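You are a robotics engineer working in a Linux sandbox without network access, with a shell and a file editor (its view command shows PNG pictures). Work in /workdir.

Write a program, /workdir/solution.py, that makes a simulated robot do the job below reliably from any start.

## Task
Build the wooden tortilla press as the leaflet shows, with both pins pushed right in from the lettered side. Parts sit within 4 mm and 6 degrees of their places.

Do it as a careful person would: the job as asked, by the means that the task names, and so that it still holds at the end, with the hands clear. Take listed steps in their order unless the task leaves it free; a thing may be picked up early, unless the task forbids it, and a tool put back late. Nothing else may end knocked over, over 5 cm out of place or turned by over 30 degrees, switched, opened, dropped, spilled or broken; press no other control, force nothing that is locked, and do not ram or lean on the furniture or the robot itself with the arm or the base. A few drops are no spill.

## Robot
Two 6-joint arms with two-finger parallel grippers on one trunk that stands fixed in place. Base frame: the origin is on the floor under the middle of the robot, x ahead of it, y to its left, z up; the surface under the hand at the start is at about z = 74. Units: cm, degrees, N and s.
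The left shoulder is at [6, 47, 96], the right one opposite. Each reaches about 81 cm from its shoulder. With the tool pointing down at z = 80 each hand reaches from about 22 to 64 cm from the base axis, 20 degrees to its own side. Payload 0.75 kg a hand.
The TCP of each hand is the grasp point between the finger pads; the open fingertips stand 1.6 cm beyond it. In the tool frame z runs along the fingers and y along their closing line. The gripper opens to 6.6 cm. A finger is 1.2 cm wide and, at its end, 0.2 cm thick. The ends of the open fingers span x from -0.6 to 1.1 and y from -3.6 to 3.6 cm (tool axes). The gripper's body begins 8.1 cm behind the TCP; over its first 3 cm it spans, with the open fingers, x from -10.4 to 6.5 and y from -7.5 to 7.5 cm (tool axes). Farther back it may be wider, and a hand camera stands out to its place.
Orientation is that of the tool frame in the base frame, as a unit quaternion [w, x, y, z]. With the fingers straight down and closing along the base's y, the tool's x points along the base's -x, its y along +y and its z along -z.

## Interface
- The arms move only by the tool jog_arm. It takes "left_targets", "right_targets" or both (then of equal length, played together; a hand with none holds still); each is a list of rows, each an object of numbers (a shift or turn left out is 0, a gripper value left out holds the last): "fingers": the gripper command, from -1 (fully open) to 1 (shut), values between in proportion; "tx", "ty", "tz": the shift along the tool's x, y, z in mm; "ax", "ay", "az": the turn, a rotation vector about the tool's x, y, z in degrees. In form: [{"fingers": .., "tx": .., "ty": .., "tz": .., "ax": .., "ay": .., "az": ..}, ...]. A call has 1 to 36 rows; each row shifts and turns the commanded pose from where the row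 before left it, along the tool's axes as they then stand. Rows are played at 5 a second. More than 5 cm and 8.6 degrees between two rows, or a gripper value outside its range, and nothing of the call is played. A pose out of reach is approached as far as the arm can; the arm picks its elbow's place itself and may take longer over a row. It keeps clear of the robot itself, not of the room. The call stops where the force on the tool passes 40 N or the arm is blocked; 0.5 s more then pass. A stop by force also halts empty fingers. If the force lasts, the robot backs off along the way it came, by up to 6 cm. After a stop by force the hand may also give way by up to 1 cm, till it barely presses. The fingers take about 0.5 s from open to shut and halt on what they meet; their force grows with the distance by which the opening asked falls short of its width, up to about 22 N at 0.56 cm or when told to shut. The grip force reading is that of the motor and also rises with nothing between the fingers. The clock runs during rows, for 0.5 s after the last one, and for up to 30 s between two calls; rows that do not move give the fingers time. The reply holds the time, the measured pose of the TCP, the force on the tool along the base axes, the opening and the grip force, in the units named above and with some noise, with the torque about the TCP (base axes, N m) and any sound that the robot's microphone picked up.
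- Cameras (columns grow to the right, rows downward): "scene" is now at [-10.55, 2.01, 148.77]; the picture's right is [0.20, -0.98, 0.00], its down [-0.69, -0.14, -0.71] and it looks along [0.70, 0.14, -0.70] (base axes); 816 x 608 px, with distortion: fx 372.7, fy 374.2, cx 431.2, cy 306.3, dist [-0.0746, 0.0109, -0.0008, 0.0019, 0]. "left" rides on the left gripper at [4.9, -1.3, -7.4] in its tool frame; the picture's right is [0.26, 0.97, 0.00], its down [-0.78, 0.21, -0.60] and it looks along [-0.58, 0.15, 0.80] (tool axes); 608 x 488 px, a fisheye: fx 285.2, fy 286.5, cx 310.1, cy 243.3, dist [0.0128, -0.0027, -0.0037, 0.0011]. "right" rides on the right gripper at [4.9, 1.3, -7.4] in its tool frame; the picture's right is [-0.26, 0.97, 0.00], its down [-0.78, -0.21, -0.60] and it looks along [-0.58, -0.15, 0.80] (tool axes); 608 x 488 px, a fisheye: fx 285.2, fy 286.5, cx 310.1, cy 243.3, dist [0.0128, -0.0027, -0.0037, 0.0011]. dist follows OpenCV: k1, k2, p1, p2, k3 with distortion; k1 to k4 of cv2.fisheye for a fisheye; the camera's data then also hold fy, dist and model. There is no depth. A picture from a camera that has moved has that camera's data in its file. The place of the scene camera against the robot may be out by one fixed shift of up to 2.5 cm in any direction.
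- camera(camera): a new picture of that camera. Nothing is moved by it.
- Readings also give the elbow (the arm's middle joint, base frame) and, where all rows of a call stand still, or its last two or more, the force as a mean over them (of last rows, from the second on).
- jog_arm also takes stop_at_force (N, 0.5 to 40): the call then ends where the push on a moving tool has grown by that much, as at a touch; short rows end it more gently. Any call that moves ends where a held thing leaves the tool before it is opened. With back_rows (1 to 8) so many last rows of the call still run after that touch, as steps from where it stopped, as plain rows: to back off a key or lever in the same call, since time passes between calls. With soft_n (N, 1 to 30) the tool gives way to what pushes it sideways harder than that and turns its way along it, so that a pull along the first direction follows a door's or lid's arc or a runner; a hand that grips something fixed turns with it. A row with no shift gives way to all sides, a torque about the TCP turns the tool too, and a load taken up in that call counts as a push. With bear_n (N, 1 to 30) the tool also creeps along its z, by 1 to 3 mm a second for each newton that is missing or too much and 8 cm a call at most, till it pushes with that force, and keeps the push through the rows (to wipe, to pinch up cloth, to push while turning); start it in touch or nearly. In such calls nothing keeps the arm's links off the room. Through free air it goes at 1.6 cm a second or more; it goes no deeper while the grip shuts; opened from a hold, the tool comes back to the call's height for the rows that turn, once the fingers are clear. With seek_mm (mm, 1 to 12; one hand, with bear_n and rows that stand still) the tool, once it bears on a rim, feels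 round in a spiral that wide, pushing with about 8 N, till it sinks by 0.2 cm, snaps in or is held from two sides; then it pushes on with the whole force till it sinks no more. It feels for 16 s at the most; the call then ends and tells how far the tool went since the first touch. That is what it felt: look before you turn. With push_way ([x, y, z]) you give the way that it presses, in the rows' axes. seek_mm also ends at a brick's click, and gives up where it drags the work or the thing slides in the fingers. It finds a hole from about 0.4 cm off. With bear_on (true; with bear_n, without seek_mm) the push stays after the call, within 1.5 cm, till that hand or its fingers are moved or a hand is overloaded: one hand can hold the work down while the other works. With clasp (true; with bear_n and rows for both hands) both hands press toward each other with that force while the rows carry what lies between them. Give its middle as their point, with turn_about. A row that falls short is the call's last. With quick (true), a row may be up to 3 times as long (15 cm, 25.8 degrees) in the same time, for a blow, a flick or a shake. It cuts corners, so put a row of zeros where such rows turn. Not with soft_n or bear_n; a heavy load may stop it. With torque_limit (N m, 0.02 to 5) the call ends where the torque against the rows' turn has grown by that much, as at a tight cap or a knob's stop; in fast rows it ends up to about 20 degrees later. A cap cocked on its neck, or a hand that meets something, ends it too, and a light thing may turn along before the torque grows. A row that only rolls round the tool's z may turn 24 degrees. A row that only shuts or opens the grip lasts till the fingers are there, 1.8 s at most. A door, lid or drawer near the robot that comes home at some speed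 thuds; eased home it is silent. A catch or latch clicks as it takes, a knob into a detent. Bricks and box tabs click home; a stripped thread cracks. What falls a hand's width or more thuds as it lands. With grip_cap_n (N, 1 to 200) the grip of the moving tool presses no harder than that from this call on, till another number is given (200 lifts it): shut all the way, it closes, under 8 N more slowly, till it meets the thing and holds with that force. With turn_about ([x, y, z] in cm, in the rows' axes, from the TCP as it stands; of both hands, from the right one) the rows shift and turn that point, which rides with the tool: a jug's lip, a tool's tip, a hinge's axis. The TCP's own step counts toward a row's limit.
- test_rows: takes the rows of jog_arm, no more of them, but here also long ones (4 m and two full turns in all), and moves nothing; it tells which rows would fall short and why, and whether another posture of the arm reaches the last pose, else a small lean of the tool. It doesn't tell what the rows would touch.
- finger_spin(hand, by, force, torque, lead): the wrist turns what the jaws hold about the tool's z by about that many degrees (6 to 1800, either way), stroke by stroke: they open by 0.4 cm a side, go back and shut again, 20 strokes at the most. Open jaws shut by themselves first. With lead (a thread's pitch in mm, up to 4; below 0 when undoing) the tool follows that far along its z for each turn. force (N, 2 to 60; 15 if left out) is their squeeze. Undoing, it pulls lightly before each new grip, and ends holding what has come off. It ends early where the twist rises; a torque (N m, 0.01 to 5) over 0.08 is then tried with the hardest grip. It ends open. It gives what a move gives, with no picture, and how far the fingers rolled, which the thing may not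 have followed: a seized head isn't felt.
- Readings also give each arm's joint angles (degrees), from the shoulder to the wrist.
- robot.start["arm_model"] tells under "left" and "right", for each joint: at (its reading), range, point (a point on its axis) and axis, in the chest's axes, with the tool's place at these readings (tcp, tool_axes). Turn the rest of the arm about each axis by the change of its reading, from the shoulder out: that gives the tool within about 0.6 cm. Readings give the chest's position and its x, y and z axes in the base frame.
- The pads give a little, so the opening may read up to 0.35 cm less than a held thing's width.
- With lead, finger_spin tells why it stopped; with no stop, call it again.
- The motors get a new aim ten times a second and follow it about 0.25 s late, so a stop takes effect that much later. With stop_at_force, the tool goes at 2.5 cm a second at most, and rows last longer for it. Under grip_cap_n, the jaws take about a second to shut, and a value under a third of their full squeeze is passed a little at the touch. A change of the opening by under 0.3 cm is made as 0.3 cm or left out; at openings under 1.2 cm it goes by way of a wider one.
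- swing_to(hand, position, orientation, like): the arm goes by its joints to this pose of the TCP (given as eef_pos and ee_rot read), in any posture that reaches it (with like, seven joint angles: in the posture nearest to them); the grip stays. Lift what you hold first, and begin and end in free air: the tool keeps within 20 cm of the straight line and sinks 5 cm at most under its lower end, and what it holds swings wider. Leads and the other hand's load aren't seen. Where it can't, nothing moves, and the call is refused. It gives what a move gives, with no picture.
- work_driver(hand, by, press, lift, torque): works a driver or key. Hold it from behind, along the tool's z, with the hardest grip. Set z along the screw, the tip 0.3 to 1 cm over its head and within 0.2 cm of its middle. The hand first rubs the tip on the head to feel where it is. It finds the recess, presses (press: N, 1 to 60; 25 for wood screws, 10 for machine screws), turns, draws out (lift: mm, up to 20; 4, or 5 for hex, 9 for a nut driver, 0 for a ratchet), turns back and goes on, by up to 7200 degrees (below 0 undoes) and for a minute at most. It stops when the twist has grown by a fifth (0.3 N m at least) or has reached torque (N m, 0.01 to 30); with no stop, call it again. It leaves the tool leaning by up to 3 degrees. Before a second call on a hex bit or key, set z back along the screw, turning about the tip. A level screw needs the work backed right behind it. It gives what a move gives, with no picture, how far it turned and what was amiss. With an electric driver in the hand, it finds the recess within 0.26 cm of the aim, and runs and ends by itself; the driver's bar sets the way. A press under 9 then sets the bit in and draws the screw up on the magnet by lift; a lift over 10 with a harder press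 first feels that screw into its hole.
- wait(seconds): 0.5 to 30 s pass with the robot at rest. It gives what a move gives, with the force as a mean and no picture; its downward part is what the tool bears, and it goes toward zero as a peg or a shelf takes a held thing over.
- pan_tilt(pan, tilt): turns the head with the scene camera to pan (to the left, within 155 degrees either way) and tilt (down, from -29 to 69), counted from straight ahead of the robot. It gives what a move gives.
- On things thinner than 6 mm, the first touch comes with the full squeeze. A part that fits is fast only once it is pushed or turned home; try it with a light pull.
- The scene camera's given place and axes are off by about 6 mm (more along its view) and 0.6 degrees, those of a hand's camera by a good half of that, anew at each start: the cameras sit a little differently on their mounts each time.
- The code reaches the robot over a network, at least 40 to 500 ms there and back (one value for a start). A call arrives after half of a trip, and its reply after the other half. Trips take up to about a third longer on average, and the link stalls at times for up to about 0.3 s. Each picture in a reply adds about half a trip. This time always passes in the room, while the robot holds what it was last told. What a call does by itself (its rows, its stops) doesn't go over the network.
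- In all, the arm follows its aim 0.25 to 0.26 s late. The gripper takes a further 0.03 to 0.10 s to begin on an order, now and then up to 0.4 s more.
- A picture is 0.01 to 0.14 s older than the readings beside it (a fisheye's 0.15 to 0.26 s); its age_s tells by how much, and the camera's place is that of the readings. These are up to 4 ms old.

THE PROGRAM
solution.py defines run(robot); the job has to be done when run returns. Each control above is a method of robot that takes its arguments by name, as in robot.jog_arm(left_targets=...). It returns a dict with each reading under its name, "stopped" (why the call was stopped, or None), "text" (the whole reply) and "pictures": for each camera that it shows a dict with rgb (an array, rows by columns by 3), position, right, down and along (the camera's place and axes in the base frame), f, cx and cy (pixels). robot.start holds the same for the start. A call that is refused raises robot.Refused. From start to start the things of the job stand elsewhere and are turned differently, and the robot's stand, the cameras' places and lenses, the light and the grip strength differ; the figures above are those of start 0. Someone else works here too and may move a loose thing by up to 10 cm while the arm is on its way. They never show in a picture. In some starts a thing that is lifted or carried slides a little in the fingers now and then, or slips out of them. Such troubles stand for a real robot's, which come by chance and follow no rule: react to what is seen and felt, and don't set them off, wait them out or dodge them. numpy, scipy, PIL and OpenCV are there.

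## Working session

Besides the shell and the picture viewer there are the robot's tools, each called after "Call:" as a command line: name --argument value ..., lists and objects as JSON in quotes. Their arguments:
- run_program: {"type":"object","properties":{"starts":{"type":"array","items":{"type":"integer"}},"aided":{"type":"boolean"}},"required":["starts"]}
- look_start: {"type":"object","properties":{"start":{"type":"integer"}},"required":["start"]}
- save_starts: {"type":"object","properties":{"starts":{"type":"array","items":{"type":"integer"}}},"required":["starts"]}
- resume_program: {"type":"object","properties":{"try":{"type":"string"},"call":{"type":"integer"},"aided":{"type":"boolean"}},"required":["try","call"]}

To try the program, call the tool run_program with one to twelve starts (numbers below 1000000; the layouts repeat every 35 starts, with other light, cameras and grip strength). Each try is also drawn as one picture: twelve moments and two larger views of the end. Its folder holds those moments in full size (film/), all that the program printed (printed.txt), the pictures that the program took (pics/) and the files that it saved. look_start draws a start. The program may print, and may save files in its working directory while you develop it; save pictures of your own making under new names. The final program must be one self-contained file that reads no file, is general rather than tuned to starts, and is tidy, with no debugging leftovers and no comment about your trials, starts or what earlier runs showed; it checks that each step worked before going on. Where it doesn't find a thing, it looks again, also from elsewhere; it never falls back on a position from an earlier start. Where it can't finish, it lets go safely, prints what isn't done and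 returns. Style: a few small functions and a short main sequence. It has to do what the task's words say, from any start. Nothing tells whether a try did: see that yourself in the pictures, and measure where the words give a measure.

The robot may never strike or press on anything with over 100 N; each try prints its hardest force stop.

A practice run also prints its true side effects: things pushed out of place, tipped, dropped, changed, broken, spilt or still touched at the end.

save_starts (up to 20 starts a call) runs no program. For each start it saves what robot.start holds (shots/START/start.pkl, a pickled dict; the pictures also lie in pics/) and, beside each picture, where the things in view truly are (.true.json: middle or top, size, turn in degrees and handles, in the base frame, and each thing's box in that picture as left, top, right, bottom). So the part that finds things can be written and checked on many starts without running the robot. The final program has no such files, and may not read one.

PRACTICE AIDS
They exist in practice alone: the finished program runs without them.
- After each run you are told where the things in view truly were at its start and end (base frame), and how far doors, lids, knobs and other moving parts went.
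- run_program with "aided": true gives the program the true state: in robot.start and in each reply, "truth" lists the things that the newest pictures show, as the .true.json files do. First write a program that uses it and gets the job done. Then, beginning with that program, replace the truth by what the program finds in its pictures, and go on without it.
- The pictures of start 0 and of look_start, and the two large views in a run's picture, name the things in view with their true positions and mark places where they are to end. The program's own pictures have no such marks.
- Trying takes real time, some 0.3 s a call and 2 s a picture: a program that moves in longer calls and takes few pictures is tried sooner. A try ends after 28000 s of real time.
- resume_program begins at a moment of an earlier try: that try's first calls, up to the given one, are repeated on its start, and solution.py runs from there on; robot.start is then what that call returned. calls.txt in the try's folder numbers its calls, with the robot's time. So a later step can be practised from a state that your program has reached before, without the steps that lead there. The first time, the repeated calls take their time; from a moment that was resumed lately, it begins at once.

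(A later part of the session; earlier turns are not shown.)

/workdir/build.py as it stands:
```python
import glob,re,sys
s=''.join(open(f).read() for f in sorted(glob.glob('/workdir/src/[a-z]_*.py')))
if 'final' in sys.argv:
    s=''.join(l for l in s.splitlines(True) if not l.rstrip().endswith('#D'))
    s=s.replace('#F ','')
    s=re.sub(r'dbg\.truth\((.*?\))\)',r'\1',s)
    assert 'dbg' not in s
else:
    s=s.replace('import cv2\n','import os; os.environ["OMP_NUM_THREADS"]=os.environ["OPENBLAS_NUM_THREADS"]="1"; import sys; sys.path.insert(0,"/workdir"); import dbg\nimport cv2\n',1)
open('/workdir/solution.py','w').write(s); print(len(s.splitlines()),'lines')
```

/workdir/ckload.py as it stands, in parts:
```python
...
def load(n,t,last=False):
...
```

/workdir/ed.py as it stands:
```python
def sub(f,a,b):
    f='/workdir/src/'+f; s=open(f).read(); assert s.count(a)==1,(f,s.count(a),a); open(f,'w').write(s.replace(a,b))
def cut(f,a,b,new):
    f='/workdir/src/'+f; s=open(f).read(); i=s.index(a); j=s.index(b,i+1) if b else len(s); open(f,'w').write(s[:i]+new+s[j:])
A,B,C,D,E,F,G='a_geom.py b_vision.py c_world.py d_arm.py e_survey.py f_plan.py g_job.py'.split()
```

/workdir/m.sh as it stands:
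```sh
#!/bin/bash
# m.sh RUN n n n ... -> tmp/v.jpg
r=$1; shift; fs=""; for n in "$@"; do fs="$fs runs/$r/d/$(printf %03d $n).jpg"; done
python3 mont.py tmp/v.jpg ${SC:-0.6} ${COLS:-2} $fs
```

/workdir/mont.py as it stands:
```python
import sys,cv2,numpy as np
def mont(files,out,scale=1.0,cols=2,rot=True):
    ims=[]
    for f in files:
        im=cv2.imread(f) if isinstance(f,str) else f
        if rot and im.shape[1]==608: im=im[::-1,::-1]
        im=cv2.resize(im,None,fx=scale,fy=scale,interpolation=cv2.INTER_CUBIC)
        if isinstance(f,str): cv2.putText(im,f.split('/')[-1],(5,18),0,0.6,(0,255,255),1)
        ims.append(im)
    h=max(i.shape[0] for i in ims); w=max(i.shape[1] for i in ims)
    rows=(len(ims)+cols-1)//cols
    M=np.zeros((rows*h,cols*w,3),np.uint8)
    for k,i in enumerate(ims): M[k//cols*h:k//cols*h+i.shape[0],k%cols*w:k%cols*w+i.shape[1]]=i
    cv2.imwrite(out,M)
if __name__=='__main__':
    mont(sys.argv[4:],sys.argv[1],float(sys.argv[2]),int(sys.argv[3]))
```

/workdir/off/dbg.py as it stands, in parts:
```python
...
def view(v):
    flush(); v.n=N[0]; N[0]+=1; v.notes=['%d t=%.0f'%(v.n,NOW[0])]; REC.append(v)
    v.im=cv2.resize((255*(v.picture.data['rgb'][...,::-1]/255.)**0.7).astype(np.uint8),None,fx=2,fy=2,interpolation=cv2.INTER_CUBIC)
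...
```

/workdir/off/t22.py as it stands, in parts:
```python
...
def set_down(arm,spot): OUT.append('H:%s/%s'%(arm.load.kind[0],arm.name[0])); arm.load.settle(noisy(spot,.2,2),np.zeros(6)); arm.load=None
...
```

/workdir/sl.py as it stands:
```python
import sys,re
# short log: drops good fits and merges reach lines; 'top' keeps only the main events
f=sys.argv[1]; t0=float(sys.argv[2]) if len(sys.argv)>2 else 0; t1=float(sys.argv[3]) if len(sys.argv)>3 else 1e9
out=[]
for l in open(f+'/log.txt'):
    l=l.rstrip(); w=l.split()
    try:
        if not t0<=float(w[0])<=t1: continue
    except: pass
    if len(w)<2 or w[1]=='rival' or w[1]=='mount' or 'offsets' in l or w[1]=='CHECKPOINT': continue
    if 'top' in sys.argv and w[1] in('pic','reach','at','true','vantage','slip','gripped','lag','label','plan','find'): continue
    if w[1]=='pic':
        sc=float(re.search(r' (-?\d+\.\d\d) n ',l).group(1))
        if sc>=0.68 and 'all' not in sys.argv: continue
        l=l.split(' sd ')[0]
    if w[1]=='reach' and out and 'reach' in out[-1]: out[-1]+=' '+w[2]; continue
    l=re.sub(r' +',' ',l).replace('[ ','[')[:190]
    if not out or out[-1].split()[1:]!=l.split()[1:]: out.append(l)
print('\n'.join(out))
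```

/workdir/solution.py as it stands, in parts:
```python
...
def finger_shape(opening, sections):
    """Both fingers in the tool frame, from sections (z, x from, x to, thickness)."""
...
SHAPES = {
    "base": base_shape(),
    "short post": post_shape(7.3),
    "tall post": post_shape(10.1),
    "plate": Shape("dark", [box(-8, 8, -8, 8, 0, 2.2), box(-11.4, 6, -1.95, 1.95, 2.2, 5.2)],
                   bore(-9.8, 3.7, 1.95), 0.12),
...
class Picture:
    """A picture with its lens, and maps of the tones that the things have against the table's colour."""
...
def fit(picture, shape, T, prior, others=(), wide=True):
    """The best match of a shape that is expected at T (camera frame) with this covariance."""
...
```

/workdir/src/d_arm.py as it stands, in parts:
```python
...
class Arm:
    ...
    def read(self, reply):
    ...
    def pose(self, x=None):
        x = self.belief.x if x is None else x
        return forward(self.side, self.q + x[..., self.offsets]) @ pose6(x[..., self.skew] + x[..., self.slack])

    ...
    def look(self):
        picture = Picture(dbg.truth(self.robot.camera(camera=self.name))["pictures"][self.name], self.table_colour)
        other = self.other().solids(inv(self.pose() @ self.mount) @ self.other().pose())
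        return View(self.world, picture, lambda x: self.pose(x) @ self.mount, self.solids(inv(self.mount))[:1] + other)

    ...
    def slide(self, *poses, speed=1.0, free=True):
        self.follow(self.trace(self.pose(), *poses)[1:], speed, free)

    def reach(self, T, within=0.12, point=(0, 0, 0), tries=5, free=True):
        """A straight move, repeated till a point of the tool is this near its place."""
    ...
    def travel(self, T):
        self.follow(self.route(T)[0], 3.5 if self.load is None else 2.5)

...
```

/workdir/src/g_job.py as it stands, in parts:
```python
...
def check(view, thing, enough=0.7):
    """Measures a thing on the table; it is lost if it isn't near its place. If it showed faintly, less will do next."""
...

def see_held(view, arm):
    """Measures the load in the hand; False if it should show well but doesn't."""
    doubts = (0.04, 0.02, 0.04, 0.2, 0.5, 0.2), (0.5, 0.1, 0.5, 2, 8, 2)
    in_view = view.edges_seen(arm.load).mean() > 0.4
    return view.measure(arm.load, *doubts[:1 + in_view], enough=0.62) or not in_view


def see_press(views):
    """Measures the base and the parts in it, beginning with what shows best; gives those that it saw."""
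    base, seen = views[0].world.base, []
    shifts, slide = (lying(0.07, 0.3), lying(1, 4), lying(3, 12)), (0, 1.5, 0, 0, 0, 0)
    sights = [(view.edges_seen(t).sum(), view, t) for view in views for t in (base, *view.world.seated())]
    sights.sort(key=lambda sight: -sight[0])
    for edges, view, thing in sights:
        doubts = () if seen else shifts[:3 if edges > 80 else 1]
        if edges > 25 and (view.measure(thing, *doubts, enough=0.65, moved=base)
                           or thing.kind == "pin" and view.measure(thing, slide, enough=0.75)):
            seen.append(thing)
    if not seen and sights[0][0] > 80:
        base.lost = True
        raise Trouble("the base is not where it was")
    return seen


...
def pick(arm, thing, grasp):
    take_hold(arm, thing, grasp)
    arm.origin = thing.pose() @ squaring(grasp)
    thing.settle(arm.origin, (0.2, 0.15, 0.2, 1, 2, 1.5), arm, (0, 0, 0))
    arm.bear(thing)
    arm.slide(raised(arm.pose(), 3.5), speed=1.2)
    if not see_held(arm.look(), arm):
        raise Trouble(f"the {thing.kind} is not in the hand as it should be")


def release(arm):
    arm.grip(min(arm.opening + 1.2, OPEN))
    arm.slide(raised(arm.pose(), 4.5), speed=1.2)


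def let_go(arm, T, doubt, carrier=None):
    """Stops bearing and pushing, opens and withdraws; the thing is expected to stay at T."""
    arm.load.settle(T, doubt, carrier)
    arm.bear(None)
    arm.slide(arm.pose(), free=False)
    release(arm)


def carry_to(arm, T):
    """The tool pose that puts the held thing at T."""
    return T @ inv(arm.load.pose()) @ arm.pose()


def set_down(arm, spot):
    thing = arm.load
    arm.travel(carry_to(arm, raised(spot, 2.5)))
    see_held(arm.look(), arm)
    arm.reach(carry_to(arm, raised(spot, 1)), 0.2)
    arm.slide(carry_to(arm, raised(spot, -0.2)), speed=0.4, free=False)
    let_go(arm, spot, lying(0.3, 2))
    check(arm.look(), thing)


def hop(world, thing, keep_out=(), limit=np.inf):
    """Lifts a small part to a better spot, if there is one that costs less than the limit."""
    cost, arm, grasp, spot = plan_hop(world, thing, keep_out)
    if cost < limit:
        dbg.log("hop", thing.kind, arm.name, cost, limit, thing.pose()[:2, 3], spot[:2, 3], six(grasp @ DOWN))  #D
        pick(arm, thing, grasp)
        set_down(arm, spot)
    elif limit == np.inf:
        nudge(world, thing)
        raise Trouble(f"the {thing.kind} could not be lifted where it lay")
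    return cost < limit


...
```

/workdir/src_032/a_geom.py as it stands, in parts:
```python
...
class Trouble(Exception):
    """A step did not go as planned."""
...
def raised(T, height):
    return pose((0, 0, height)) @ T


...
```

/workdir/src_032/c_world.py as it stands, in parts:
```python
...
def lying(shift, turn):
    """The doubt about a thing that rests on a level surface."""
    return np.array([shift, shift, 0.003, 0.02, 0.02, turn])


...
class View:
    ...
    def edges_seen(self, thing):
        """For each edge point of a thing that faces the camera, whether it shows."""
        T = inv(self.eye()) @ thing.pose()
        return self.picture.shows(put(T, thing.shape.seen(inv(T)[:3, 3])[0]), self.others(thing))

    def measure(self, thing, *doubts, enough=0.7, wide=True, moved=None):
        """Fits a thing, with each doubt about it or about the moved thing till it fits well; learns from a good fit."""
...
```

```bash
cd /workdir && cat > fin.py <<'E'
import sys,glob,re,numpy as np
NOM=[(-9.8,3.15,4.85),(-9.8,-3.15,4.85),(9.8,3.15,6.25),(9.8,-3.15,6.25),(-1.7,0,5.4),(-9.8,-0.6,6.5),(-1.55,0,9.3),(9.8,-0.6,9.3)]
N='s1 s2 t1 t2 pl p1 le p2'.split(); ALL=[]
for r in sorted(sum([glob.glob('runs/%s_*'%a) for a in sys.argv[1:]],[])):
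    L=open(r+'/log.txt').read().split('\n'); i=[k for k,l in enumerate(L) if 'INSPECT' in l]
    if not i or 'true' not in L[i[-1]+1]: print(r,'no inspect'); continue
    P=[list(map(float,re.findall(r'-?\d+\.\d+',p)[-6:-3])) for p in L[i[-1]+1].split('true')[1].split('|')]
    if len(P)<8: print(r,'only',len(P)); continue
    D=np.array(P)-NOM; d=np.linalg.norm(D,axis=1); ALL.append(D)
    print(r[5:],' '.join('%s %.2f'%x for x in zip(N,d)),'| max %.2f'%d.max(),'| caught',sum('CAUGHT' in l for l in L),'trouble',sum('TROUBLE' in l for l in L))
A=np.array(ALL); np.set_printoptions(precision=2,suppress=True)
for n,m,s in zip(N,A.mean(0),A.std(0)): print(n,m,s)
E
python3 fin.py 032 033; python3 sl.py runs/033_start131 100 420 top | cut -c1-250
```

```text
032_start115 s1 0.06 s2 0.06 t1 0.17 t2 0.12 pl 0.04 p1 0.11 le 0.23 p2 0.10 | max 0.23 | caught 0 trouble 1
032_start116 s1 0.10 s2 0.13 t1 0.15 t2 0.10 pl 0.13 p1 0.08 le 0.12 p2 0.07 | max 0.15 | caught 11 trouble 1
032_start117 s1 0.20 s2 0.25 t1 0.15 t2 0.06 pl 0.13 p1 0.19 le 0.15 p2 0.03 | max 0.25 | caught 8 trouble 1
032_start118 s1 0.15 s2 0.12 t1 0.24 t2 0.13 pl 0.10 p1 0.16 le 0.07 p2 0.08 | max 0.24 | caught 7 trouble 3
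032_start119 s1 0.07 s2 0.05 t1 0.30 t2 0.27 pl 0.26 p1 0.07 le 0.20 p2 0.24 | max 0.30 | caught 7 trouble 0
032_start120 s1 0.14 s2 0.15 t1 0.12 t2 0.13 pl 0.05 p1 0.14 le 0.08 p2 0.15 | max 0.15 | caught 3 trouble 0
032_start121 s1 0.12 s2 0.07 t1 0.24 t2 0.12 pl 0.17 p1 0.13 le 0.09 p2 0.05 | max 0.24 | caught 0 trouble 1
032_start122 s1 0.07 s2 0.08 t1 0.11 t2 0.07 pl 0.10 p1 0.10 le 0.06 p2 0.07 | max 0.11 | caught 0 trouble 0
032_start123 s1 0.06 s2 0.07 t1 0.29 t2 0.13 pl 0.02 p1 0.12 le 0.19 p2 0.08 | max 0.29 | caught 1 trouble 0
032_start124 s1 0.23 s2 0.19 t1 0.19 t2 0.09 pl 0.19 p1 0.19 le 0.09 p2 0.05 | max 0.23 | caught 1 trouble 0
032_start125 s1 0.07 s2 0.08 t1 0.20 t2 0.13 pl 0.02 p1 0.12 le 0.09 p2 0.18 | max 0.20 | caught 0 trouble 1
032_start126 s1 0.14 s2 0.14 t1 0.20 t2 0.11 pl 0.16 p1 0.12 le 0.24 p2 0.09 | max 0.24 | caught 8 trouble 1
033_start127 s1 0.12 s2 0.12 t1 0.14 t2 0.05 pl 0.12 p1 0.10 le 0.08 p2 0.05 | max 0.14 | caught 2 trouble 0
033_start128 s1 0.08 s2 0.11 t1 0.19 t2 0.13 pl 0.08 p1 0.11 le 0.05 p2 0.17 | max 0.19 | caught 3 trouble 0
033_start129 s1 0.06 s2 0.05 t1 0.12 t2 0.08 pl 0.05 p1 0.11 le 0.08 p2 0.10 | max 0.12 | caught 3 trouble 1
033_start130 s1 0.09 s2 0.12 t1 0.25 t2 0.09 pl 0.04 p1 0.11 le 0.02 p2 0.07 | max 0.25 | caught 7 trouble 2
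033_start131 s1 0.10 s2 0.19 t1 0.19 t2 0.10 pl 0.12 p1 0.16 le 0.27 p2 0.13 | max 0.27 | caught 1 trouble 2
033_start132 s1 0.10 s2 0.12 t1 0.25 t2 0.06 pl 0.21 p1 0.19 le 0.17 p2 0.03 | max 0.25 | caught 2 trouble 1
033_start133 s1 0.07 s2 0.08 t1 0.20 t2 0.17 pl 0.16 p1 0.10 le 0.12 p2 0.18 | max 0.20 | caught 2 trouble 1
033_start134 s1 0.08 s2 0.07 t1 0.15 t2 0.08 pl 0.09 p1 0.12 le 0.13 p2 0.08 | max 0.15 | caught 2 trouble 1
033_start135 s1 0.14 s2 0.14 t1 0.11 t2 0.14 pl 0.13 p1 0.07 le 0.18 p2 0.11 | max 0.18 | caught 0 trouble 0
033_start136 s1 0.16 s2 0.28 t1 0.14 t2 0.08 pl 0.14 p1 0.21 le 0.05 p2 0.02 | max 0.28 | caught 1 trouble 0
033_start137 s1 0.05 s2 0.14 t1 0.20 t2 0.11 pl 0.12 p1 0.21 le 0.26 p2 0.04 | max 0.26 | caught 2 trouble 0
033_start138 s1 0.13 s2 0.18 t1 0.16 t2 0.08 pl 0.07 p1 0.17 le 0.06 p2 0.13 | max 0.18 | caught 8 trouble 1
s1 [-0.03  0.03 -0.02] [0.06 0.08 0.05]
s2 [-0.05  0.04 -0.05] [0.08 0.08 0.  ]
t1 [0.04 0.16 0.05] [0.06 0.06 0.  ]
t2 [ 0.05 -0.   -0.05] [0.07 0.07 0.  ]
pl [-0.02  0.03  0.  ] [0.08 0.09 0.  ]
p1 [-0.04  0.01 -0.08] [0.07 0.07 0.04]
le [ 0.02 -0.03  0.  ] [0.07 0.13 0.  ]
p2 [ 0.05 -0.02 -0.  ] [0.07 0.07 0.02]
 122.0 STOPPED stopped in row 6 (right hand): the force on the tool passed its limit at 50 N (the readings are from after the stop); the commanded pose is now the measured one [-0.3, 0.7, 4.
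 122.0 TROUBLE the right arm was stopped: stopped in row 6 (right hand): the force on the tool passed its limit at 50 N (the readings are from after the stop); the commanded pose is now the 
 147.4 onward 4.01
 147.4 hop tall post right 0.12 inf [30.13 -8.93] [30.13 -20.93] [0.4 0. 9. 0. -0. 0. ]
 203.2 onward 3.86
 203.2 hop tall post right 0.08 inf [30.1 -20.99] [30.1 -28.99] [0.4 0. 9. 0. -0. 0. ]
 248.6 onward 3.87
 248.6 onward 2.24
 248.6 drag plate left [-6.6 0. 4.3 0. -0. 0. ] [50.69 19.31 -97.74] [48.69 33.31 -97.74] 8
 298.4 dragged [-0.07 0.11 -0. -0. -0. -0.35]
 303.6 onward 3.65
 303.6 drag base right [10.2 0. 3.2 0. -0. 180. ] [46.96 -3.89 -179.83] [40.96 2.11 -89.83] 7
 350.9 dragged [0.27 0.2 -0. -0. 0. -0.21]
 356.3 choose short post 1 0.00 left [35.77 30.07 74. ] [-0.4 0. 6.2 0. -0. 180. ] [-9.4 3.15 7.4 0. -0. 0. ]
 407.6 SEATED short post 1 [-0.16 -0.06 0.01] [0.7 -1.1 1.3] base [41.12 1.79 -90.15]
 412.8 choose short post 2 0.00 left [32.36 18.35 74. ] [0.4 0. 6.2 0. -0. 0. ] [-9.4 -3.15 7.4 0. -0. 0. ]
```

```bash
cd /workdir && python3 sl.py runs/033_start131 0 150 all | cut -c1-230 | tail -62
```

```text
 47.8 pic 4 base 0.88 n 400 e [2.1 -0.66 1. -4.34 -1.39 1.79]
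 47.8 pic 4 lever 0.88 n 268 e [0.01 -0.14 0. 0. -0.02 -0.01]
 47.8 vantage right [42.34 -13.38 83.67 12.04 -20.85 59.16]
 55.2 pic 5 base 0.89 n 382 e [-0.22 0.29 -0.4 -0. 1.7 0.57]
 55.2 label -1 -0.34 0.39
 55.2 pic 5 plate 0.81 n 305 e [-0.15 0.22 -0.01 -0.13 -0.03 -0. ]
 55.2 vantage right [50.34 -12.52 85.28 31.94 -24.51 101.31]
 60.4 pic 6 base 0.90 n 388 e [0.02 0.05 0.03 0.22 0.08 0.16]
 60.4 label -1 -0.27 0.51
 60.4 pic 6 plate 0.86 n 382 e [-0.21 0.07 -0.02 0.08 0.04 -0.39]
 60.4 pic 6 short post 0.89 n 176 e [0.12 -0.07 0.05 -0.03 -0.08 0.16]
 60.4 pic 6 short post 0.88 n 176 e [-0.04 -0.04 0.01 0.02 0. 1.07]
 65.8 pic 7 base 0.92 n 428 e [-0.18 0.09 0.07 -0.03 -0.07 -0.46]
 65.8 pic 7 pin rest 0.90 n 122 e [0.03 -0. -0.05 0.02 0.02 -0.14]
 65.8 pic 7 plate 0.85 n 501 e [0.11 -0.03 -0.06 -0.1 0.02 0.24]
 65.8 pic 7 lever 0.89 n 256 e [-0.01 0.02 0. 0.12 -0.06 -0.39]
 65.8 pic 7 tall post 0.93 n 155 e [-0.08 0.03 0.05 -0.03 -0.07 -0.95]
 65.8 pic 7 short post 0.86 n 176 e [-0.07 0.06 -0.02 -0.01 0.02 -0.07]
 65.8 pic 7 pin 0.93 n 117 e [0.02 -0.01 -0. 0. 0.01 -0.01]
 65.8 pic 7 tall post 0.93 n 167 e [-0.03 0.02 -0.01 0.02 -0. -0.05]
 65.8 pic 7 short post 0.80 n 146 e [0.05 -0.01 -0. 0.04 -0.02 -0.34]
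 65.8 pic 7 short post 0.80 n 146 e [0.06 -0.01 -0. 0.04 -0.02 -0.79]
 65.8 pic 7 short post 0.80 n 146 e [0.06 -0.01 -0. 0.04 -0.02 -0.88]
 65.8 pic 7 pin 0.94 n 116 e [0.08 -0.04 0. -0. 0. -0.13]
 65.8 plan base here inf best 1.60
 65.8 onward 4.01
 65.8 hop tall post right 0.06 inf [40.43 -22.49] [36.43 -26.49] [0.4 0. 9. 0. -0. 0. ]
 86.1 pic 8 tall post 0.77 n 162 e [0.18 -0.11 -0.12 -0.31 -0.02 0.35]
 86.1 pic 8 tall post 0.77 n 162 e [0.18 -0.11 -0.12 -0.31 -0.02 0.42]
 88.6 pic 9 tall post 0.77 n 161 e [0.02 -0. -0.05 -0.01 0.01 0.09]
 88.6 pic 9 tall post 0.77 n 161 e [0.02 -0. -0.05 -0.01 0.01 0.13]
 88.6 pic 9 tall post 0.78 n 161 e [0.03 -0.01 -0.05 -0.01 0.01 0.13]
 91.5 reach 0.06 0.17 0.16 0.11
 96.9 gripped tall post 2.16 2.20
 99.0 pic 10 tall post 0.45 n 160 e [0.27 -0.15 -0.24 -0.39 -1.3 1.7 ]
 99.0 pic 10 tall post 0.51 n 160 e [0.22 0.27 -2.24 1.65 -2.63 -3.54]
 99.0 TROUBLE the tall post is not in the hand as it should be
 112.9 pic 11 tall post 0.46 n 160 e [0.21 -0.15 0.03 -0.3 -1.54 1.09]
 112.9 pic 11 tall post 0.55 n 160 e [0.3 0.33 -1.65 1.36 -3.97 -0.14]
 115.0 reach 1.24 1.08 0.99 0.87 0.77
 122.0 STOPPED stopped in row 6 (right hand): the force on the tool passed its limit at 50 N (the readings are from after the stop); the commanded pose is now the measured one [-0.3, 0.7, 4.
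 122.0 TROUBLE the right arm was stopped: stopped in row 6 (right hand): the force on the tool passed its limit at 50 N (the readings are from after the stop); the commanded pose is now the 
 131.0 pic 12 tall post 0.59 n 160 e [-0.01 0. -0.22 1.18 1.63 0.15]
 131.0 pic 12 tall post 0.85 n 160 e [0.21 0.05 -1.48 1.32 -0.25 0.35]
 132.9 reach 0.42 0.22 0.49 0.45 0.21
 143.3 pic 13 tall post 0.90 n 162 e [-0.19 -0.1 -0.08 -0.18 -0.04 -0.45]
 147.4 lag right [-1.08 0.14 0.58 0.67 0.08 -1.21] F [5.5 -1.3 1.8] q [-19. -9. 103. -2. 91. -21.]
 147.4 pic 14 base 0.92 n 431 e [0.07 -0.01 0.1 0.02 0.05 -0.01]
 147.4 pic 14 pin rest 0.93 n 109 e [-0.01 -0.01 -0.04 0. 0.02 0.22]
 147.4 pic 14 plate 0.85 n 501 e [0.02 0.01 -0.06 -0.1 0.04 0.04]
 147.4 pic 14 lever 0.89 n 296 e [-0. 0.01 0. 0.11 -0.04 -0.02]
 147.4 pic 14 tall post 0.90 n 209 e [-0.01 -0.14 0.02 -0.08 0.02 -0.2 ]
 147.4 pic 14 short post 0.87 n 176 e [-0.02 -0.01 -0.01 -0. 0.02 0.02]
 147.4 pic 14 pin 0.93 n 117 e [0.01 0.01 -0. 0. 0.01 -0. ]
 147.4 pic 14 tall post 0.93 n 167 e [-0.01 -0.01 -0. 0.02 -0.01 -0.08]
 147.4 pic 14 short post 0.80 n 146 e [0.01 0. -0. 0.03 -0.01 -0.19]
 147.4 pic 14 short post 0.80 n 146 e [0.02 -0. -0. 0.03 -0.02 -0.52]
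 147.4 pic 14 short post 0.80 n 146 e [0.02 -0. -0. 0.03 -0.02 -0.58]
 147.4 pic 14 pin 0.94 n 94 e [0.01 -0. -0. 0. 0.01 0.04]
 147.4 plan base here inf best 1.60
 147.4 onward 4.01
 147.4 hop tall post right 0.12 inf [30.13 -8.93] [30.13 -20.93] [0.4 0. 9. 0. -0. 0. ]
```

```bash
cd /workdir && SC=0.45 COLS=2 ./m.sh 033_start131 9 10 11 12
```

```text
(no output)
```

View /workdir/tmp/v.jpg

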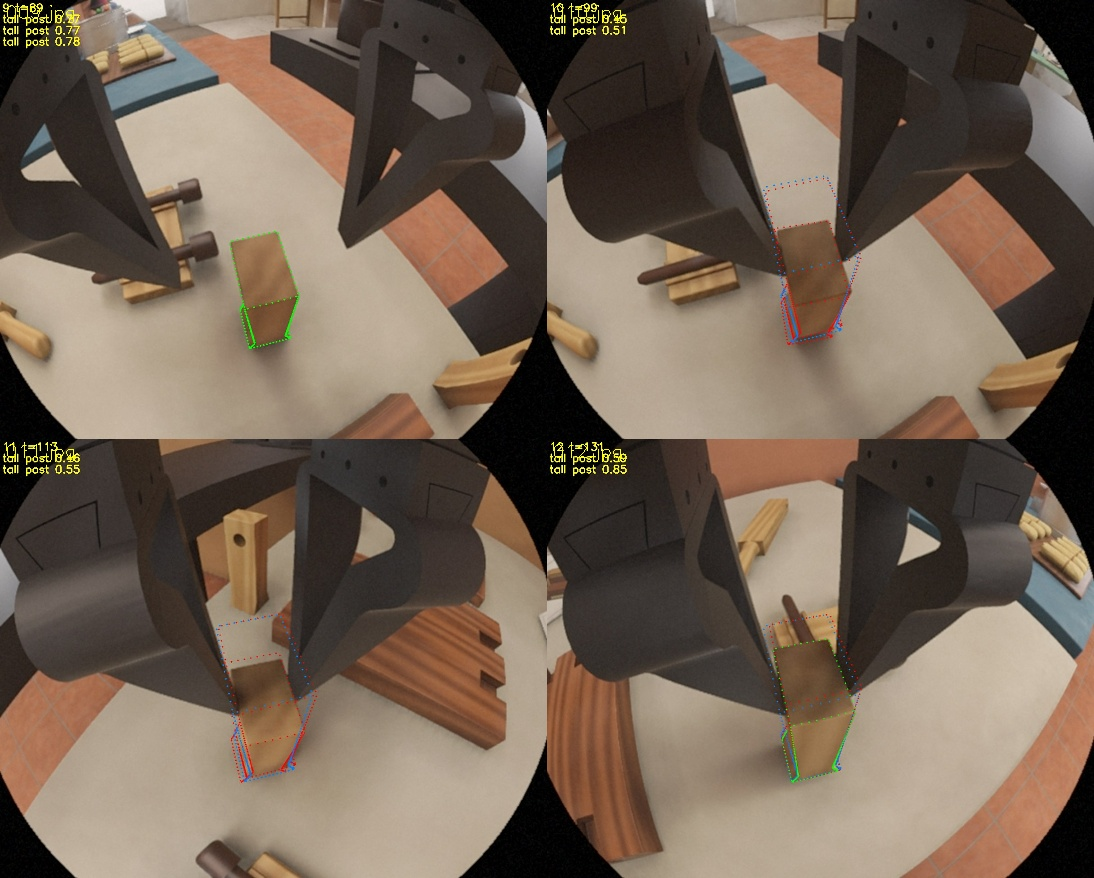

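```bash
cd /workdir && ls runs/033_start131/d | grep -E '^01[012]' ; cat t67.py | head -40; cat > t73.py <<'E'
import solution as S, dbg, pickle, numpy as np, sys, glob
for f in ['010_1','011_1','012_1']:
    d=pickle.load(open('runs/033_start131/d/%s.pkl'%f,'rb')); P=S.Picture(d['data'],d['table'])
    others=[(S.SHAPES[k] if isinstance(k,str) else S.finger_shape(k,S.FINGER),U) for k,U in d['others'] if isinstance(k,str) or 0<k<7]
    for doubt in (0.5,0.1,0.5,2,8,2),(1,0.1,1.5,2,8,2),(0.5,0.15,1.5,2,5,2),(0.2,0.1,1.5,1,2,1):
        r=S.fit(P,S.SHAPES[d['kind']],d['T'],d['prior']+np.diag(np.square(doubt)),others)
        print(f,doubt,round(r[0],2),r[1])
E
python3 t73.py
```

```text
010.jpg
010_1.pkl
010_2.pkl
011.jpg
011_1.pkl
011_2.pkl
012.jpg
012_1.pkl
import glob,re
n=0
for f in sorted(glob.glob('runs/0[12]*_start*/log.txt')):
    L=open(f).read().split('\n'); g=None; grips=0; out=[]
    for i,l in enumerate(L):
        w=l.split()
        if len(w)>2 and w[1] in('choose','hop','drag','poke','rake'): what=' '.join(w[1:5])[:24]; g=None; at=None
        if len(w)>2 and w[1]=='gripped': g=float(w[0]); grips+=1
        if len(w)>2 and w[1]=='at' and w[2]!='tap': at=re.search(r'\[(.*?)\]',l).group(1)
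        if 'STOPPED' in l and 'left the tool' in l: out.append('%s grip#%d t=%s +%.1fs %s %s %s'%(what,grips,w[0],float(w[0])-g if g else -1,re.search(r'row \d+',l).group(0),at,'THUD' if 'thud' in L[i+1] else ''))
    if grips>3: n+=1; print(f.split('/')[1],grips,' || '.join(out))
010_1 (0.5, 0.1, 0.5, 2, 8, 2) 0.57 [ 0.34  0.32 -1.49  1.19 -4.42  0.71]
010_1 (1, 0.1, 1.5, 2, 8, 2) 0.79 [ 0.72 -0.09 -2.61  0.42 -4.27  0.21]
010_1 (0.5, 0.15, 1.5, 2, 5, 2) 0.79 [ 0.72 -0.09 -2.62  0.42 -4.27  0.21]
010_1 (0.2, 0.1, 1.5, 1, 2, 1) 0.78 [ 0.72 -0.09 -2.62  0.42 -4.26  0.21]
011_1 (0.5, 0.1, 0.5, 2, 8, 2) 0.54 [ 0.31  0.33 -1.61  1.32 -4.07  0.11]
011_1 (1, 0.1, 1.5, 2, 8, 2) 0.8 [ 0.69 -0.06 -2.66  0.6  -4.02  0.62]
011_1 (0.5, 0.15, 1.5, 2, 5, 2) 0.67 [ 0.47 -0.11 -1.62 -1.2  -6.93 -0.11]
011_1 (0.2, 0.1, 1.5, 1, 2, 1) 0.54 [ 0.28  0.28 -2.24  1.69 -3.02 -3.6 ]
012_1 (0.5, 0.1, 0.5, 2, 8, 2) 0.85 [ 0.22  0.05 -1.48  1.32 -0.25  0.33]
012_1 (1, 0.1, 1.5, 2, 8, 2) 0.86 [ 0.22  0.05 -1.49  1.33 -0.23  0.33]
012_1 (0.5, 0.15, 1.5, 2, 5, 2) 0.87 [ 0.21  0.05 -1.49  1.32 -0.23  0.36]
012_1 (0.2, 0.1, 1.5, 1, 2, 1) 0.86 [ 0.22  0.05 -1.49  1.32 -0.24  0.33]
```

```bash
cd /workdir && python3 - <<'E'
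from ed import *
cut(G,'def see_held(view, arm):','def see_press(','''def see_held(view, arm):
    """Measures the load in the hand, which may have slid; False if it should show well but doesn't."""
    doubts = (0.04, 0.02, 0.04, 0.2, 0.5, 0.2), (0.5, 0.1, 0.5, 2, 8, 2)
    in_view = view.edges_seen(arm.load).mean() > 0.4
    return (view.measure(arm.load, *doubts[:1 + in_view], enough=0.62) or not in_view
            or view.measure(arm.load, (1, 0.1, 1.5, 2, 8, 2)))


''')
sub(G,'''        raise Trouble(f"the {thing.kind} is not in the hand as it should be")


def release''','''        raise Trouble(f"the {thing.kind} is not in the hand as it should be")
    if norm(arm.belief.x[thing.block][:3]) > 1.3:
        set_down(arm, arm.origin)
        raise Trouble(f"the {thing.kind} slid in the fingers")


def release''')
cut(G,'def set_down(arm, spot):','def hop(','''def set_down(arm, spot):
    """Lowers the load onto a spot; where the hand does not get down, the load stands already."""
    thing = arm.load
    arm.travel(carry_to(arm, raised(spot, 2.5)))
    see_held(arm.look(), arm)
    arm.reach(carry_to(arm, raised(spot, 1)), 0.2, tries=3)
    if thing.pose()[2, 3] < spot[2, 3] + 1.6:
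        arm.slide(carry_to(arm, raised(spot, -0.2)), speed=0.4, free=False)
    let_go(arm, spot, lying(0.3, 2))
    check(arm.look(), thing)


''')
E
python3 build.py; grep -E "choose pin 2|TROUBLE" runs/033_start138/log.txt | cut -c1-120; T=$(grep "choose pin 2" runs/033_start138/log.txt | head -1 | awk '{print int($1)}'); python3 sl.py runs/033_start138 $T $((T+150)) all | grep -E "true|at |CAUGHT|pic [0-9]+ pin|vantage" | cut -c1-130 | head -90
```

```text
1909 lines
 739.0 choose pin 2 0.58 right [ 40.57 -20.82  76.2 ] [ -0.71   0.     0.77   0.   -10.     0.  ] [  9.6   -4.96  10.04 
 838.2 TROUBLE pin 2 does not go in
 891.2 choose pin 2 0.55 right [ 40.66 -20.84  76.2 ] [-0.7   0.    0.73  0.   -5.    0.  ] [  9.61  -4.95  10.01  -7.88
 739.0 pic 160 pin rest 0.94 n 120 e [-0.07 -0.04 -0.06 -0.01 0.02 0.01]
 739.0 pic 160 pin 0.95 n 115 e [-0.03 0.05 -0.02 0. 0.02 0.01]
 745.7 pic 161 pin 0.91 n 116 e [-0.07 0.11 0.04 0.01 -0.13 -0.03]
 747.7 pic 162 pin 0.90 n 112 e [-0.09 0.03 -0.01 -0. -0.03 -0.04]
 755.2 pic 163 pin 0.87 n 57 e [0.01 -0.14 0.03 -0.23 0.56 1.27]
 760.3 vantage left [42.67 17.06 93.43 -45.44 -34.87 -97.44]
 766.9 pic 165 pin 0.80 n 98 e [0.12 -0.03 -0.09 -0.03 -0.53 0.04]
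 766.9 true pi 9.82 -11.65 9.10 (e -0.02 0.04 0.10) y-1 t91 | ta 9.85 -3.26 6.20 (e 0.05 0.14 0.09) y0 t0 | le -1.82 0.05 9.30 (e 
 766.9 at [-0. -11.07 -0.07] [0.2 -0.4 0.1] base [39.36 6.44 -99.01] [0.09 0.04] [-0.13 0.08] [0.06 0.07] F [-0. 1. 3.]
 769.0 pic 167 pin 0.83 n 97 e [-0.08 -0.01 0.07 0. -0.27 -0.03]
 769.0 true pi 9.75 -10.44 9.20 (e 0.02 0.00 0.13) y-1 t91 | ta 9.85 -3.26 6.20 (e 0.05 0.14 0.08) y0 t0 | le -1.82 0.05 9.30 (e 0
 769.0 at [-0.02 -9.9 0.06] [0.1 -0.3 -0. ] base [39.33 6.45 -98.97] [0.09 0.04] [-0.13 0.07] [0.05 0.06] F [-3. -9. 0.]
 771.5 pic 169 pin 0.86 n 81 e [0. -0.02 0.02 -0. -0.25 -0.07]
 771.5 true pi 9.78 -9.23 9.20 (e 0.04 0.00 0.12) y-1 t90 | ta 9.82 -3.06 6.30 (e 0.08 0.06 -0.02) y0 t1 | le -1.82 0.05 9.30 (e 0
 771.5 at [0.03 -8.77 0.02] [-0.2 -0.1 0.1] base [39.3 6.47 -98.94] [0.09 0.2 ] [-0.12 0.1 ] [0.02 0.01] F [-2. -5. 2.]
 771.5 CAUGHT pin 2 8.30
 773.6 pic 171 pin 0.79 n 85 e [-0.04 -0.02 0.01 0.02 -0.28 -0.06]
 773.6 pic 171 pin 0.82 n 85 e [0.49 -0.06 -0.06 -0.08 -0.29 -0.78]
 773.6 true pi 9.69 -10.05 9.30 (e 0.14 0.63 0.03) y-1 t91 | ta 9.84 -3.16 6.20 (e 0.05 0.08 0.08) y0 t0 | le -1.82 0.05 9.30 (e 0
 773.6 at [0.1 -8.92 0.11] [0.1 -0.7 -0.7] base [39.27 6.49 -98.94] [0.08 0.08] [-0.12 0.1 ] [0. 0.01] F [3. 9. -4.]
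 777.5 pic 173 pin 0.77 n 91 e [-0.04 -0.06 -0.03 -0.13 0.67 -0.93]
 777.5 pic 173 pin 0.85 n 91 e [-0.66 -0.08 -0.03 -0.37 0.41 -0.19]
 777.5 true pi 9.59 -10.77 9.20 (e 0.24 -0.03 0.02) y0 t90 | ta 9.84 -3.16 6.20 (e 0.06 0.08 0.08) y0 t0 | le -1.82 0.05 9.30 (e 0
 777.5 at [0.07 -10.3 -0.11] [-0.4 0.4 -0.1] base [39.23 6.51 -98.98] [0.08 0.08] [-0.13 0.11] [-0.01 0.01] F [-2. -11. 1.]
 781.2 pic 175 pin 0.84 n 96 e [-0.12 -0.06 -0.03 -0.19 0.99 -1.21]
 781.2 true pi 9.42 -10.29 9.20 (e 0.46 -0.17 -0.01) y0 t91 | ta 9.84 -3.16 6.20 (e 0.06 0.08 0.08) y0 t0 | le -1.82 0.05 9.30 (e 
 781.2 at [0.23 -9.95 -0.17] [-0.2 1. -1.1] base [39.21 6.53 -98.99] [0.08 0.08] [-0.13 0.1 ] [-0.02 0.01] F [2. 10. -3.]
 782.9 pic 177 pin 0.84 n 95 e [-0.05 -0.03 -0. -0.15 0.39 -0.55]
 782.9 true pi 9.31 -10.20 9.40 (e 0.53 -0.17 -0.11) y1 t91 | ta 9.84 -3.16 6.20 (e 0.06 0.08 0.08) y0 t0 | le -1.82 0.05 9.30 (e 
 782.9 at [0.15 -9.86 -0.03] [0.1 0.4 -0.7] base [39.21 6.53 -99. ] [0.08 0.08] [-0.14 0.1 ] [-0.03 0.01] F [3. 14. -2.]
 786.5 pic 179 pin 0.85 n 94 e [-0.04 -0.02 0. -0.09 0.15 -0.17]
 786.5 true pi 9.32 -10.30 9.30 (e 0.50 -0.12 -0.02) y2 t91 | ta 9.84 -3.16 6.20 (e 0.06 0.08 0.08) y0 t0 | le -1.82 0.05 9.30 (e 
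 786.5 at [0.08 -9.91 -0.03] [-0.1 0.1 -0.2] base [39.2 6.54 -98.99] [0.08 0.08] [-0.14 0.1 ] [-0.03 0.01] F [2. 11. -2.]
 789.1 pic 181 pin 0.85 n 83 e [0.08 -0.08 -0.05 -0.3 -0.95 0.23]
 789.1 true pi 9.13 -9.62 9.40 (e 0.62 -0.14 -0.14) y2 t92 | ta 9.81 -2.96 6.30 (e 0.08 0.05 -0.02) y0 t3 | le -1.74 0.16 9.30 (e 
 789.1 at [-0.12 -9.48 0.03] [0. -0.9 0.7] base [39.23 6.54 -98.89] [0.07 0.33] [-0.14 0.3 ] [0.02 0.24] F [-5. -11. 1.]
 789.1 CAUGHT pin 2 8.30
 791.1 pic 183 pin 0.87 n 97 e [-0.07 -0.01 -0.01 -0.09 0.32 -0.12]
 791.1 true pi 9.44 -10.39 9.50 (e 0.57 -0.18 -0.12) y2 t92 | ta 9.75 -3.27 6.20 (e 0.12 0.18 0.08) y0 t0 | le -1.74 0.16 9.30 (e 
 791.1 at [0.2 -10.17 0.13] [-0.5 -0.6 0.3] base [39.2 6.54 -99.01] [0.06 0.08] [-0.13 0.34] [0.04 0.3 ] F [3. 12. -4.]
 793.7 pic 185 pin 0.84 n 85 e [-0.02 -0.02 0. -0.08 0.39 -0.36]
 793.7 true pi 9.20 -10.12 9.40 (e 0.64 -0.11 -0.10) y1 t91 | ta 9.75 -3.27 6.20 (e 0.12 0.16 0.08) y0 t0 | le -1.74 0.16 9.30 (e 
 793.7 at [0.13 -9.83 -0.03] [-0.3 0.3 -0.4] base [39.19 6.54 -99.01] [0.05 0.06] [-0.14 0.35] [0.05 0.3 ] F [-1. -9. -0.]
 795.4 pic 187 pin 0.83 n 85 e [-0.01 -0.01 0. -0.07 0.3 -0.28]
 795.4 true pi 9.18 -10.02 9.40 (e 0.60 -0.19 -0.08) y2 t91 | ta 9.75 -3.27 6.20 (e 0.11 0.16 0.08) y0 t0 | le -1.74 0.16 9.30 (e 
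 795.4 at [0.05 -9.81 -0.01] [-0.1 0.3 -0.1] base [39.2 6.54 -98.99] [0.04 0.05] [-0.14 0.34] [0.04 0.3 ] F [2. 12. -2.]
 797.9 pic 189 pin 0.87 n 85 e [0.07 -0.06 -0.04 -0.26 -0.48 0.07]
 797.9 true pi 8.62 -9.59 9.40 (e 0.76 -0.15 -0.21) y2 t91 | ta 9.81 -2.96 6.30 (e 0.05 0.06 -0.01) y0 t3 | le -1.74 0.16 9.30 (e 
 797.9 at [-0.43 -9.48 -0.1 ] [-0.3 -0.2 0.5] base [39.22 6.54 -98.92] [0.05 0.35] [-0.14 0.33] [0.04 0.29] F [-7. -11. 2.]
 797.9 CAUGHT pin 2 8.30
 799.8 pic 191 pin 0.84 n 97 e [-0.06 -0.01 -0.02 -0.08 0.22 -0.14]
 799.8 true pi 8.73 -10.39 9.50 (e 0.74 -0.17 -0.11) y2 t92 | ta 9.75 -3.27 6.20 (e 0.08 0.18 0.09) y0 t0 | le -1.74 0.16 9.30 (e 
 799.8 at [-0.31 -10.18 0.13] [-0.2 -0.4 0.3] base [39.21 6.54 -99. ] [0.02 0.09] [-0.14 0.34] [0.05 0.3 ] F [2. 13. -2.]
 804.5 pic 193 pin 0.81 n 87 e [-0.06 -0.02 -0.01 -0.03 0.26 -0.3 ]
 804.5 true pi 9.10 -10.13 9.40 (e 0.68 -0.15 -0.16) y2 t91 | ta 9.75 -3.27 6.20 (e 0.07 0.17 0.09) y0 t0 | le -1.74 0.16 9.30 (e 
 804.5 at [0.09 -9.89 -0.09] [0.1 0.4 -0.3] base [39.21 6.54 -99. ] [0.01 0.07] [-0.14 0.34] [0.05 0.3 ] F [1. 3. 2.]
 806.1 pic 195 pin 0.85 n 94 e [-0.05 0.01 0.02 0.01 0.15 -0.1 ]
 806.1 true pi 9.00 -10.15 9.50 (e 0.70 -0.21 -0.20) y2 t92 | ta 9.75 -3.27 6.20 (e 0.07 0.16 0.09) y0 t0 | le -1.74 0.16 9.30 (e 
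 806.1 at [-0.03 -9.95 0.01] [-0.1 -0.2 0. ] base [39.22 6.54 -98.98] [0. 0.07] [-0.15 0.34] [0.04 0.3 ] F [-2. -6. 1.]
 808.8 pic 197 pin 0.82 n 84 e [0.01 -0.03 0.03 -0.09 0.03 -0.12]
 808.8 true pi 8.72 -9.58 9.60 (e 0.83 -0.27 -0.23) y3 t91 | ta 9.81 -2.96 6.30 (e 0.02 0.05 0.00) y0 t3 | le -1.84 0.15 9.30 (e 0
 808.8 at [-0.18 -9.58 0.06] [-0. 0.1 -0. ] base [39.23 6.54 -98.91] [0.01 0.35] [-0.15 0.32] [0.03 0.28] F [-6. -10. 1.]
 808.8 CAUGHT pin 2 8.30
 810.8 pic 199 pin 0.83 n 94 e [-0.01 -0.03 -0. 0.03 0.18 -0.15]
 810.8 true pi 8.83 -10.37 9.80 (e 0.83 -0.20 -0.16) y2 t92 | ta 9.75 -3.27 6.20 (e 0.07 0.17 0.09) y0 t0 | le -1.84 0.15 9.30 (e 
 810.8 at [-0.04 -10.18 0.35] [0. -0. -0.4] base [39.22 6.55 -98.96] [0. 0.08] [-0.14 0.33] [0.03 0.29] F [3. 12. -2.]
 814.5 pic 201 pin 0.84 n 92 e [-0.03 -0. -0.03 -0.07 0.1 -0.09]
 814.5 true pi 8.89 -10.06 9.50 (e 0.84 -0.24 -0.20) y3 t92 | ta 9.75 -3.27 6.20 (e 0.08 0.15 0.09) y0 t0 | le -1.84 0.15 9.30 (e 
 814.5 at [0.02 -9.89 0.01] [-0.1 0. -0.2] base [39.23 6.54 -98.95] [0.01 0.06] [-0.15 0.33] [0.03 0.29] F [0. 2. 2.]
 816.9 pic 203 pin 0.89 n 87 e [0.04 -0.03 -0.01 -0.09 -0.09 0.13]
 816.9 true pi 8.62 -9.59 9.20 (e 0.91 -0.27 -0.21) y3 t92 | ta 9.71 -2.98 6.30 (e 0.12 0.06 0.00) y0 t3 | le -1.84 0.15 9.30 (e 0
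 816.9 at [-0.24 -9.59 -0.31] [-0. -0.1 0.3] base [39.25 6.54 -98.88] [0.01 0.35] [-0.14 0.31] [0.04 0.28] F [-6. -12. -1.]
 816.9 CAUGHT pin 2 8.30
 819.0 pic 205 pin 0.87 n 94 e [-0.04 0.01 0. -0.02 0.27 -0.29]
 819.0 true pi 8.83 -10.37 9.40 (e 0.86 -0.19 -0.18) y3 t92 | ta 9.74 -3.18 6.20 (e 0.07 0.06 0.10) y0 t0 | le -1.84 0.15 9.30 (e 
 819.0 at [-0. -10.16 -0.11] [0. 0.4 -0.3] base [39.23 6.54 -98.93] [-0.01 0.07] [-0.14 0.33] [0.04 0.29] F [4. 13. -2.]
 820.6 pic 207 pin 0.85 n 94 e [-0.04 -0.01 0.01 -0.06 -0.05 0.02]
 820.6 true pi 8.79 -10.08 9.50 (e 0.89 -0.32 -0.16) y3 t92 | ta 9.74 -3.18 6.20 (e 0.07 0.05 0.10) y0 t0 | le -1.84 0.15 9.30 (e 
 820.6 at [-0.05 -9.98 0.03] [-0.2 0. 0.1] base [39.24 6.55 -98.91] [-0.01 0.05] [-0.15 0.33] [0.04 0.29] F [2. 10. -3.]
 823.6 pic 209 pin 0.85 n 84 e [0.04 -0.04 -0.01 -0.07 -0.46 0.14]
 823.6 true pi 8.92 -9.55 9.50 (e 0.93 -0.29 -0.30) y3 t92 | ta 9.71 -2.98 6.30 (e 0.11 0.06 0.00) y0 t3 | le -1.84 0.15 9.30 (e 0
 823.6 at [0.08 -9.57 -0.06] [0.2 -0.4 0.3] base [39.26 6.55 -98.85] [0. 0.34] [-0.15 0.32] [0.03 0.27] F [-6. -11. 2.]
 823.6 CAUGHT pin 2 8.30
 825.6 pic 211 pin 0.85 n 94 e [-0.06 0. 0.01 -0.02 0.41 -0.14]
 825.6 true pi 9.21 -10.22 9.60 (e 0.85 -0.28 -0.26) y3 t92 | ta 9.74 -3.18 6.20 (e 0.05 0.07 0.10) y0 t0 | le -1.84 0.15 9.30 (e 
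 825.6 at [0.35 -10.11 0.04] [0. -0. -0.1] base [39.24 6.55 -98.93] [-0.03 0.08] [-0.15 0.34] [0.04 0.29] F [3. 10. -3.]
 830.6 pic 213 pin 0.85 n 94 e [-0. -0.01 -0.01 -0.02 0.02 -0.11]
 830.6 true pi 8.77 -9.98 9.60 (e 0.91 -0.31 -0.22) y3 t92 | ta 9.74 -3.18 6.20 (e 0.06 0.05 0.10) y0 t0 | le -1.84 0.15 9.30 (e 0
 830.6 at [-0.01 -9.88 0.08] [-0.4 0.1 -0.2] base [39.25 6.55 -98.91] [-0.03 0.06] [-0.16 0.33] [0.04 0.29] F [-2. -6. 1.]
 833.2 pic 215 pin 0.85 n 93 e [-0.02 -0.04 0. -0.09 -0.02 0.08]
```

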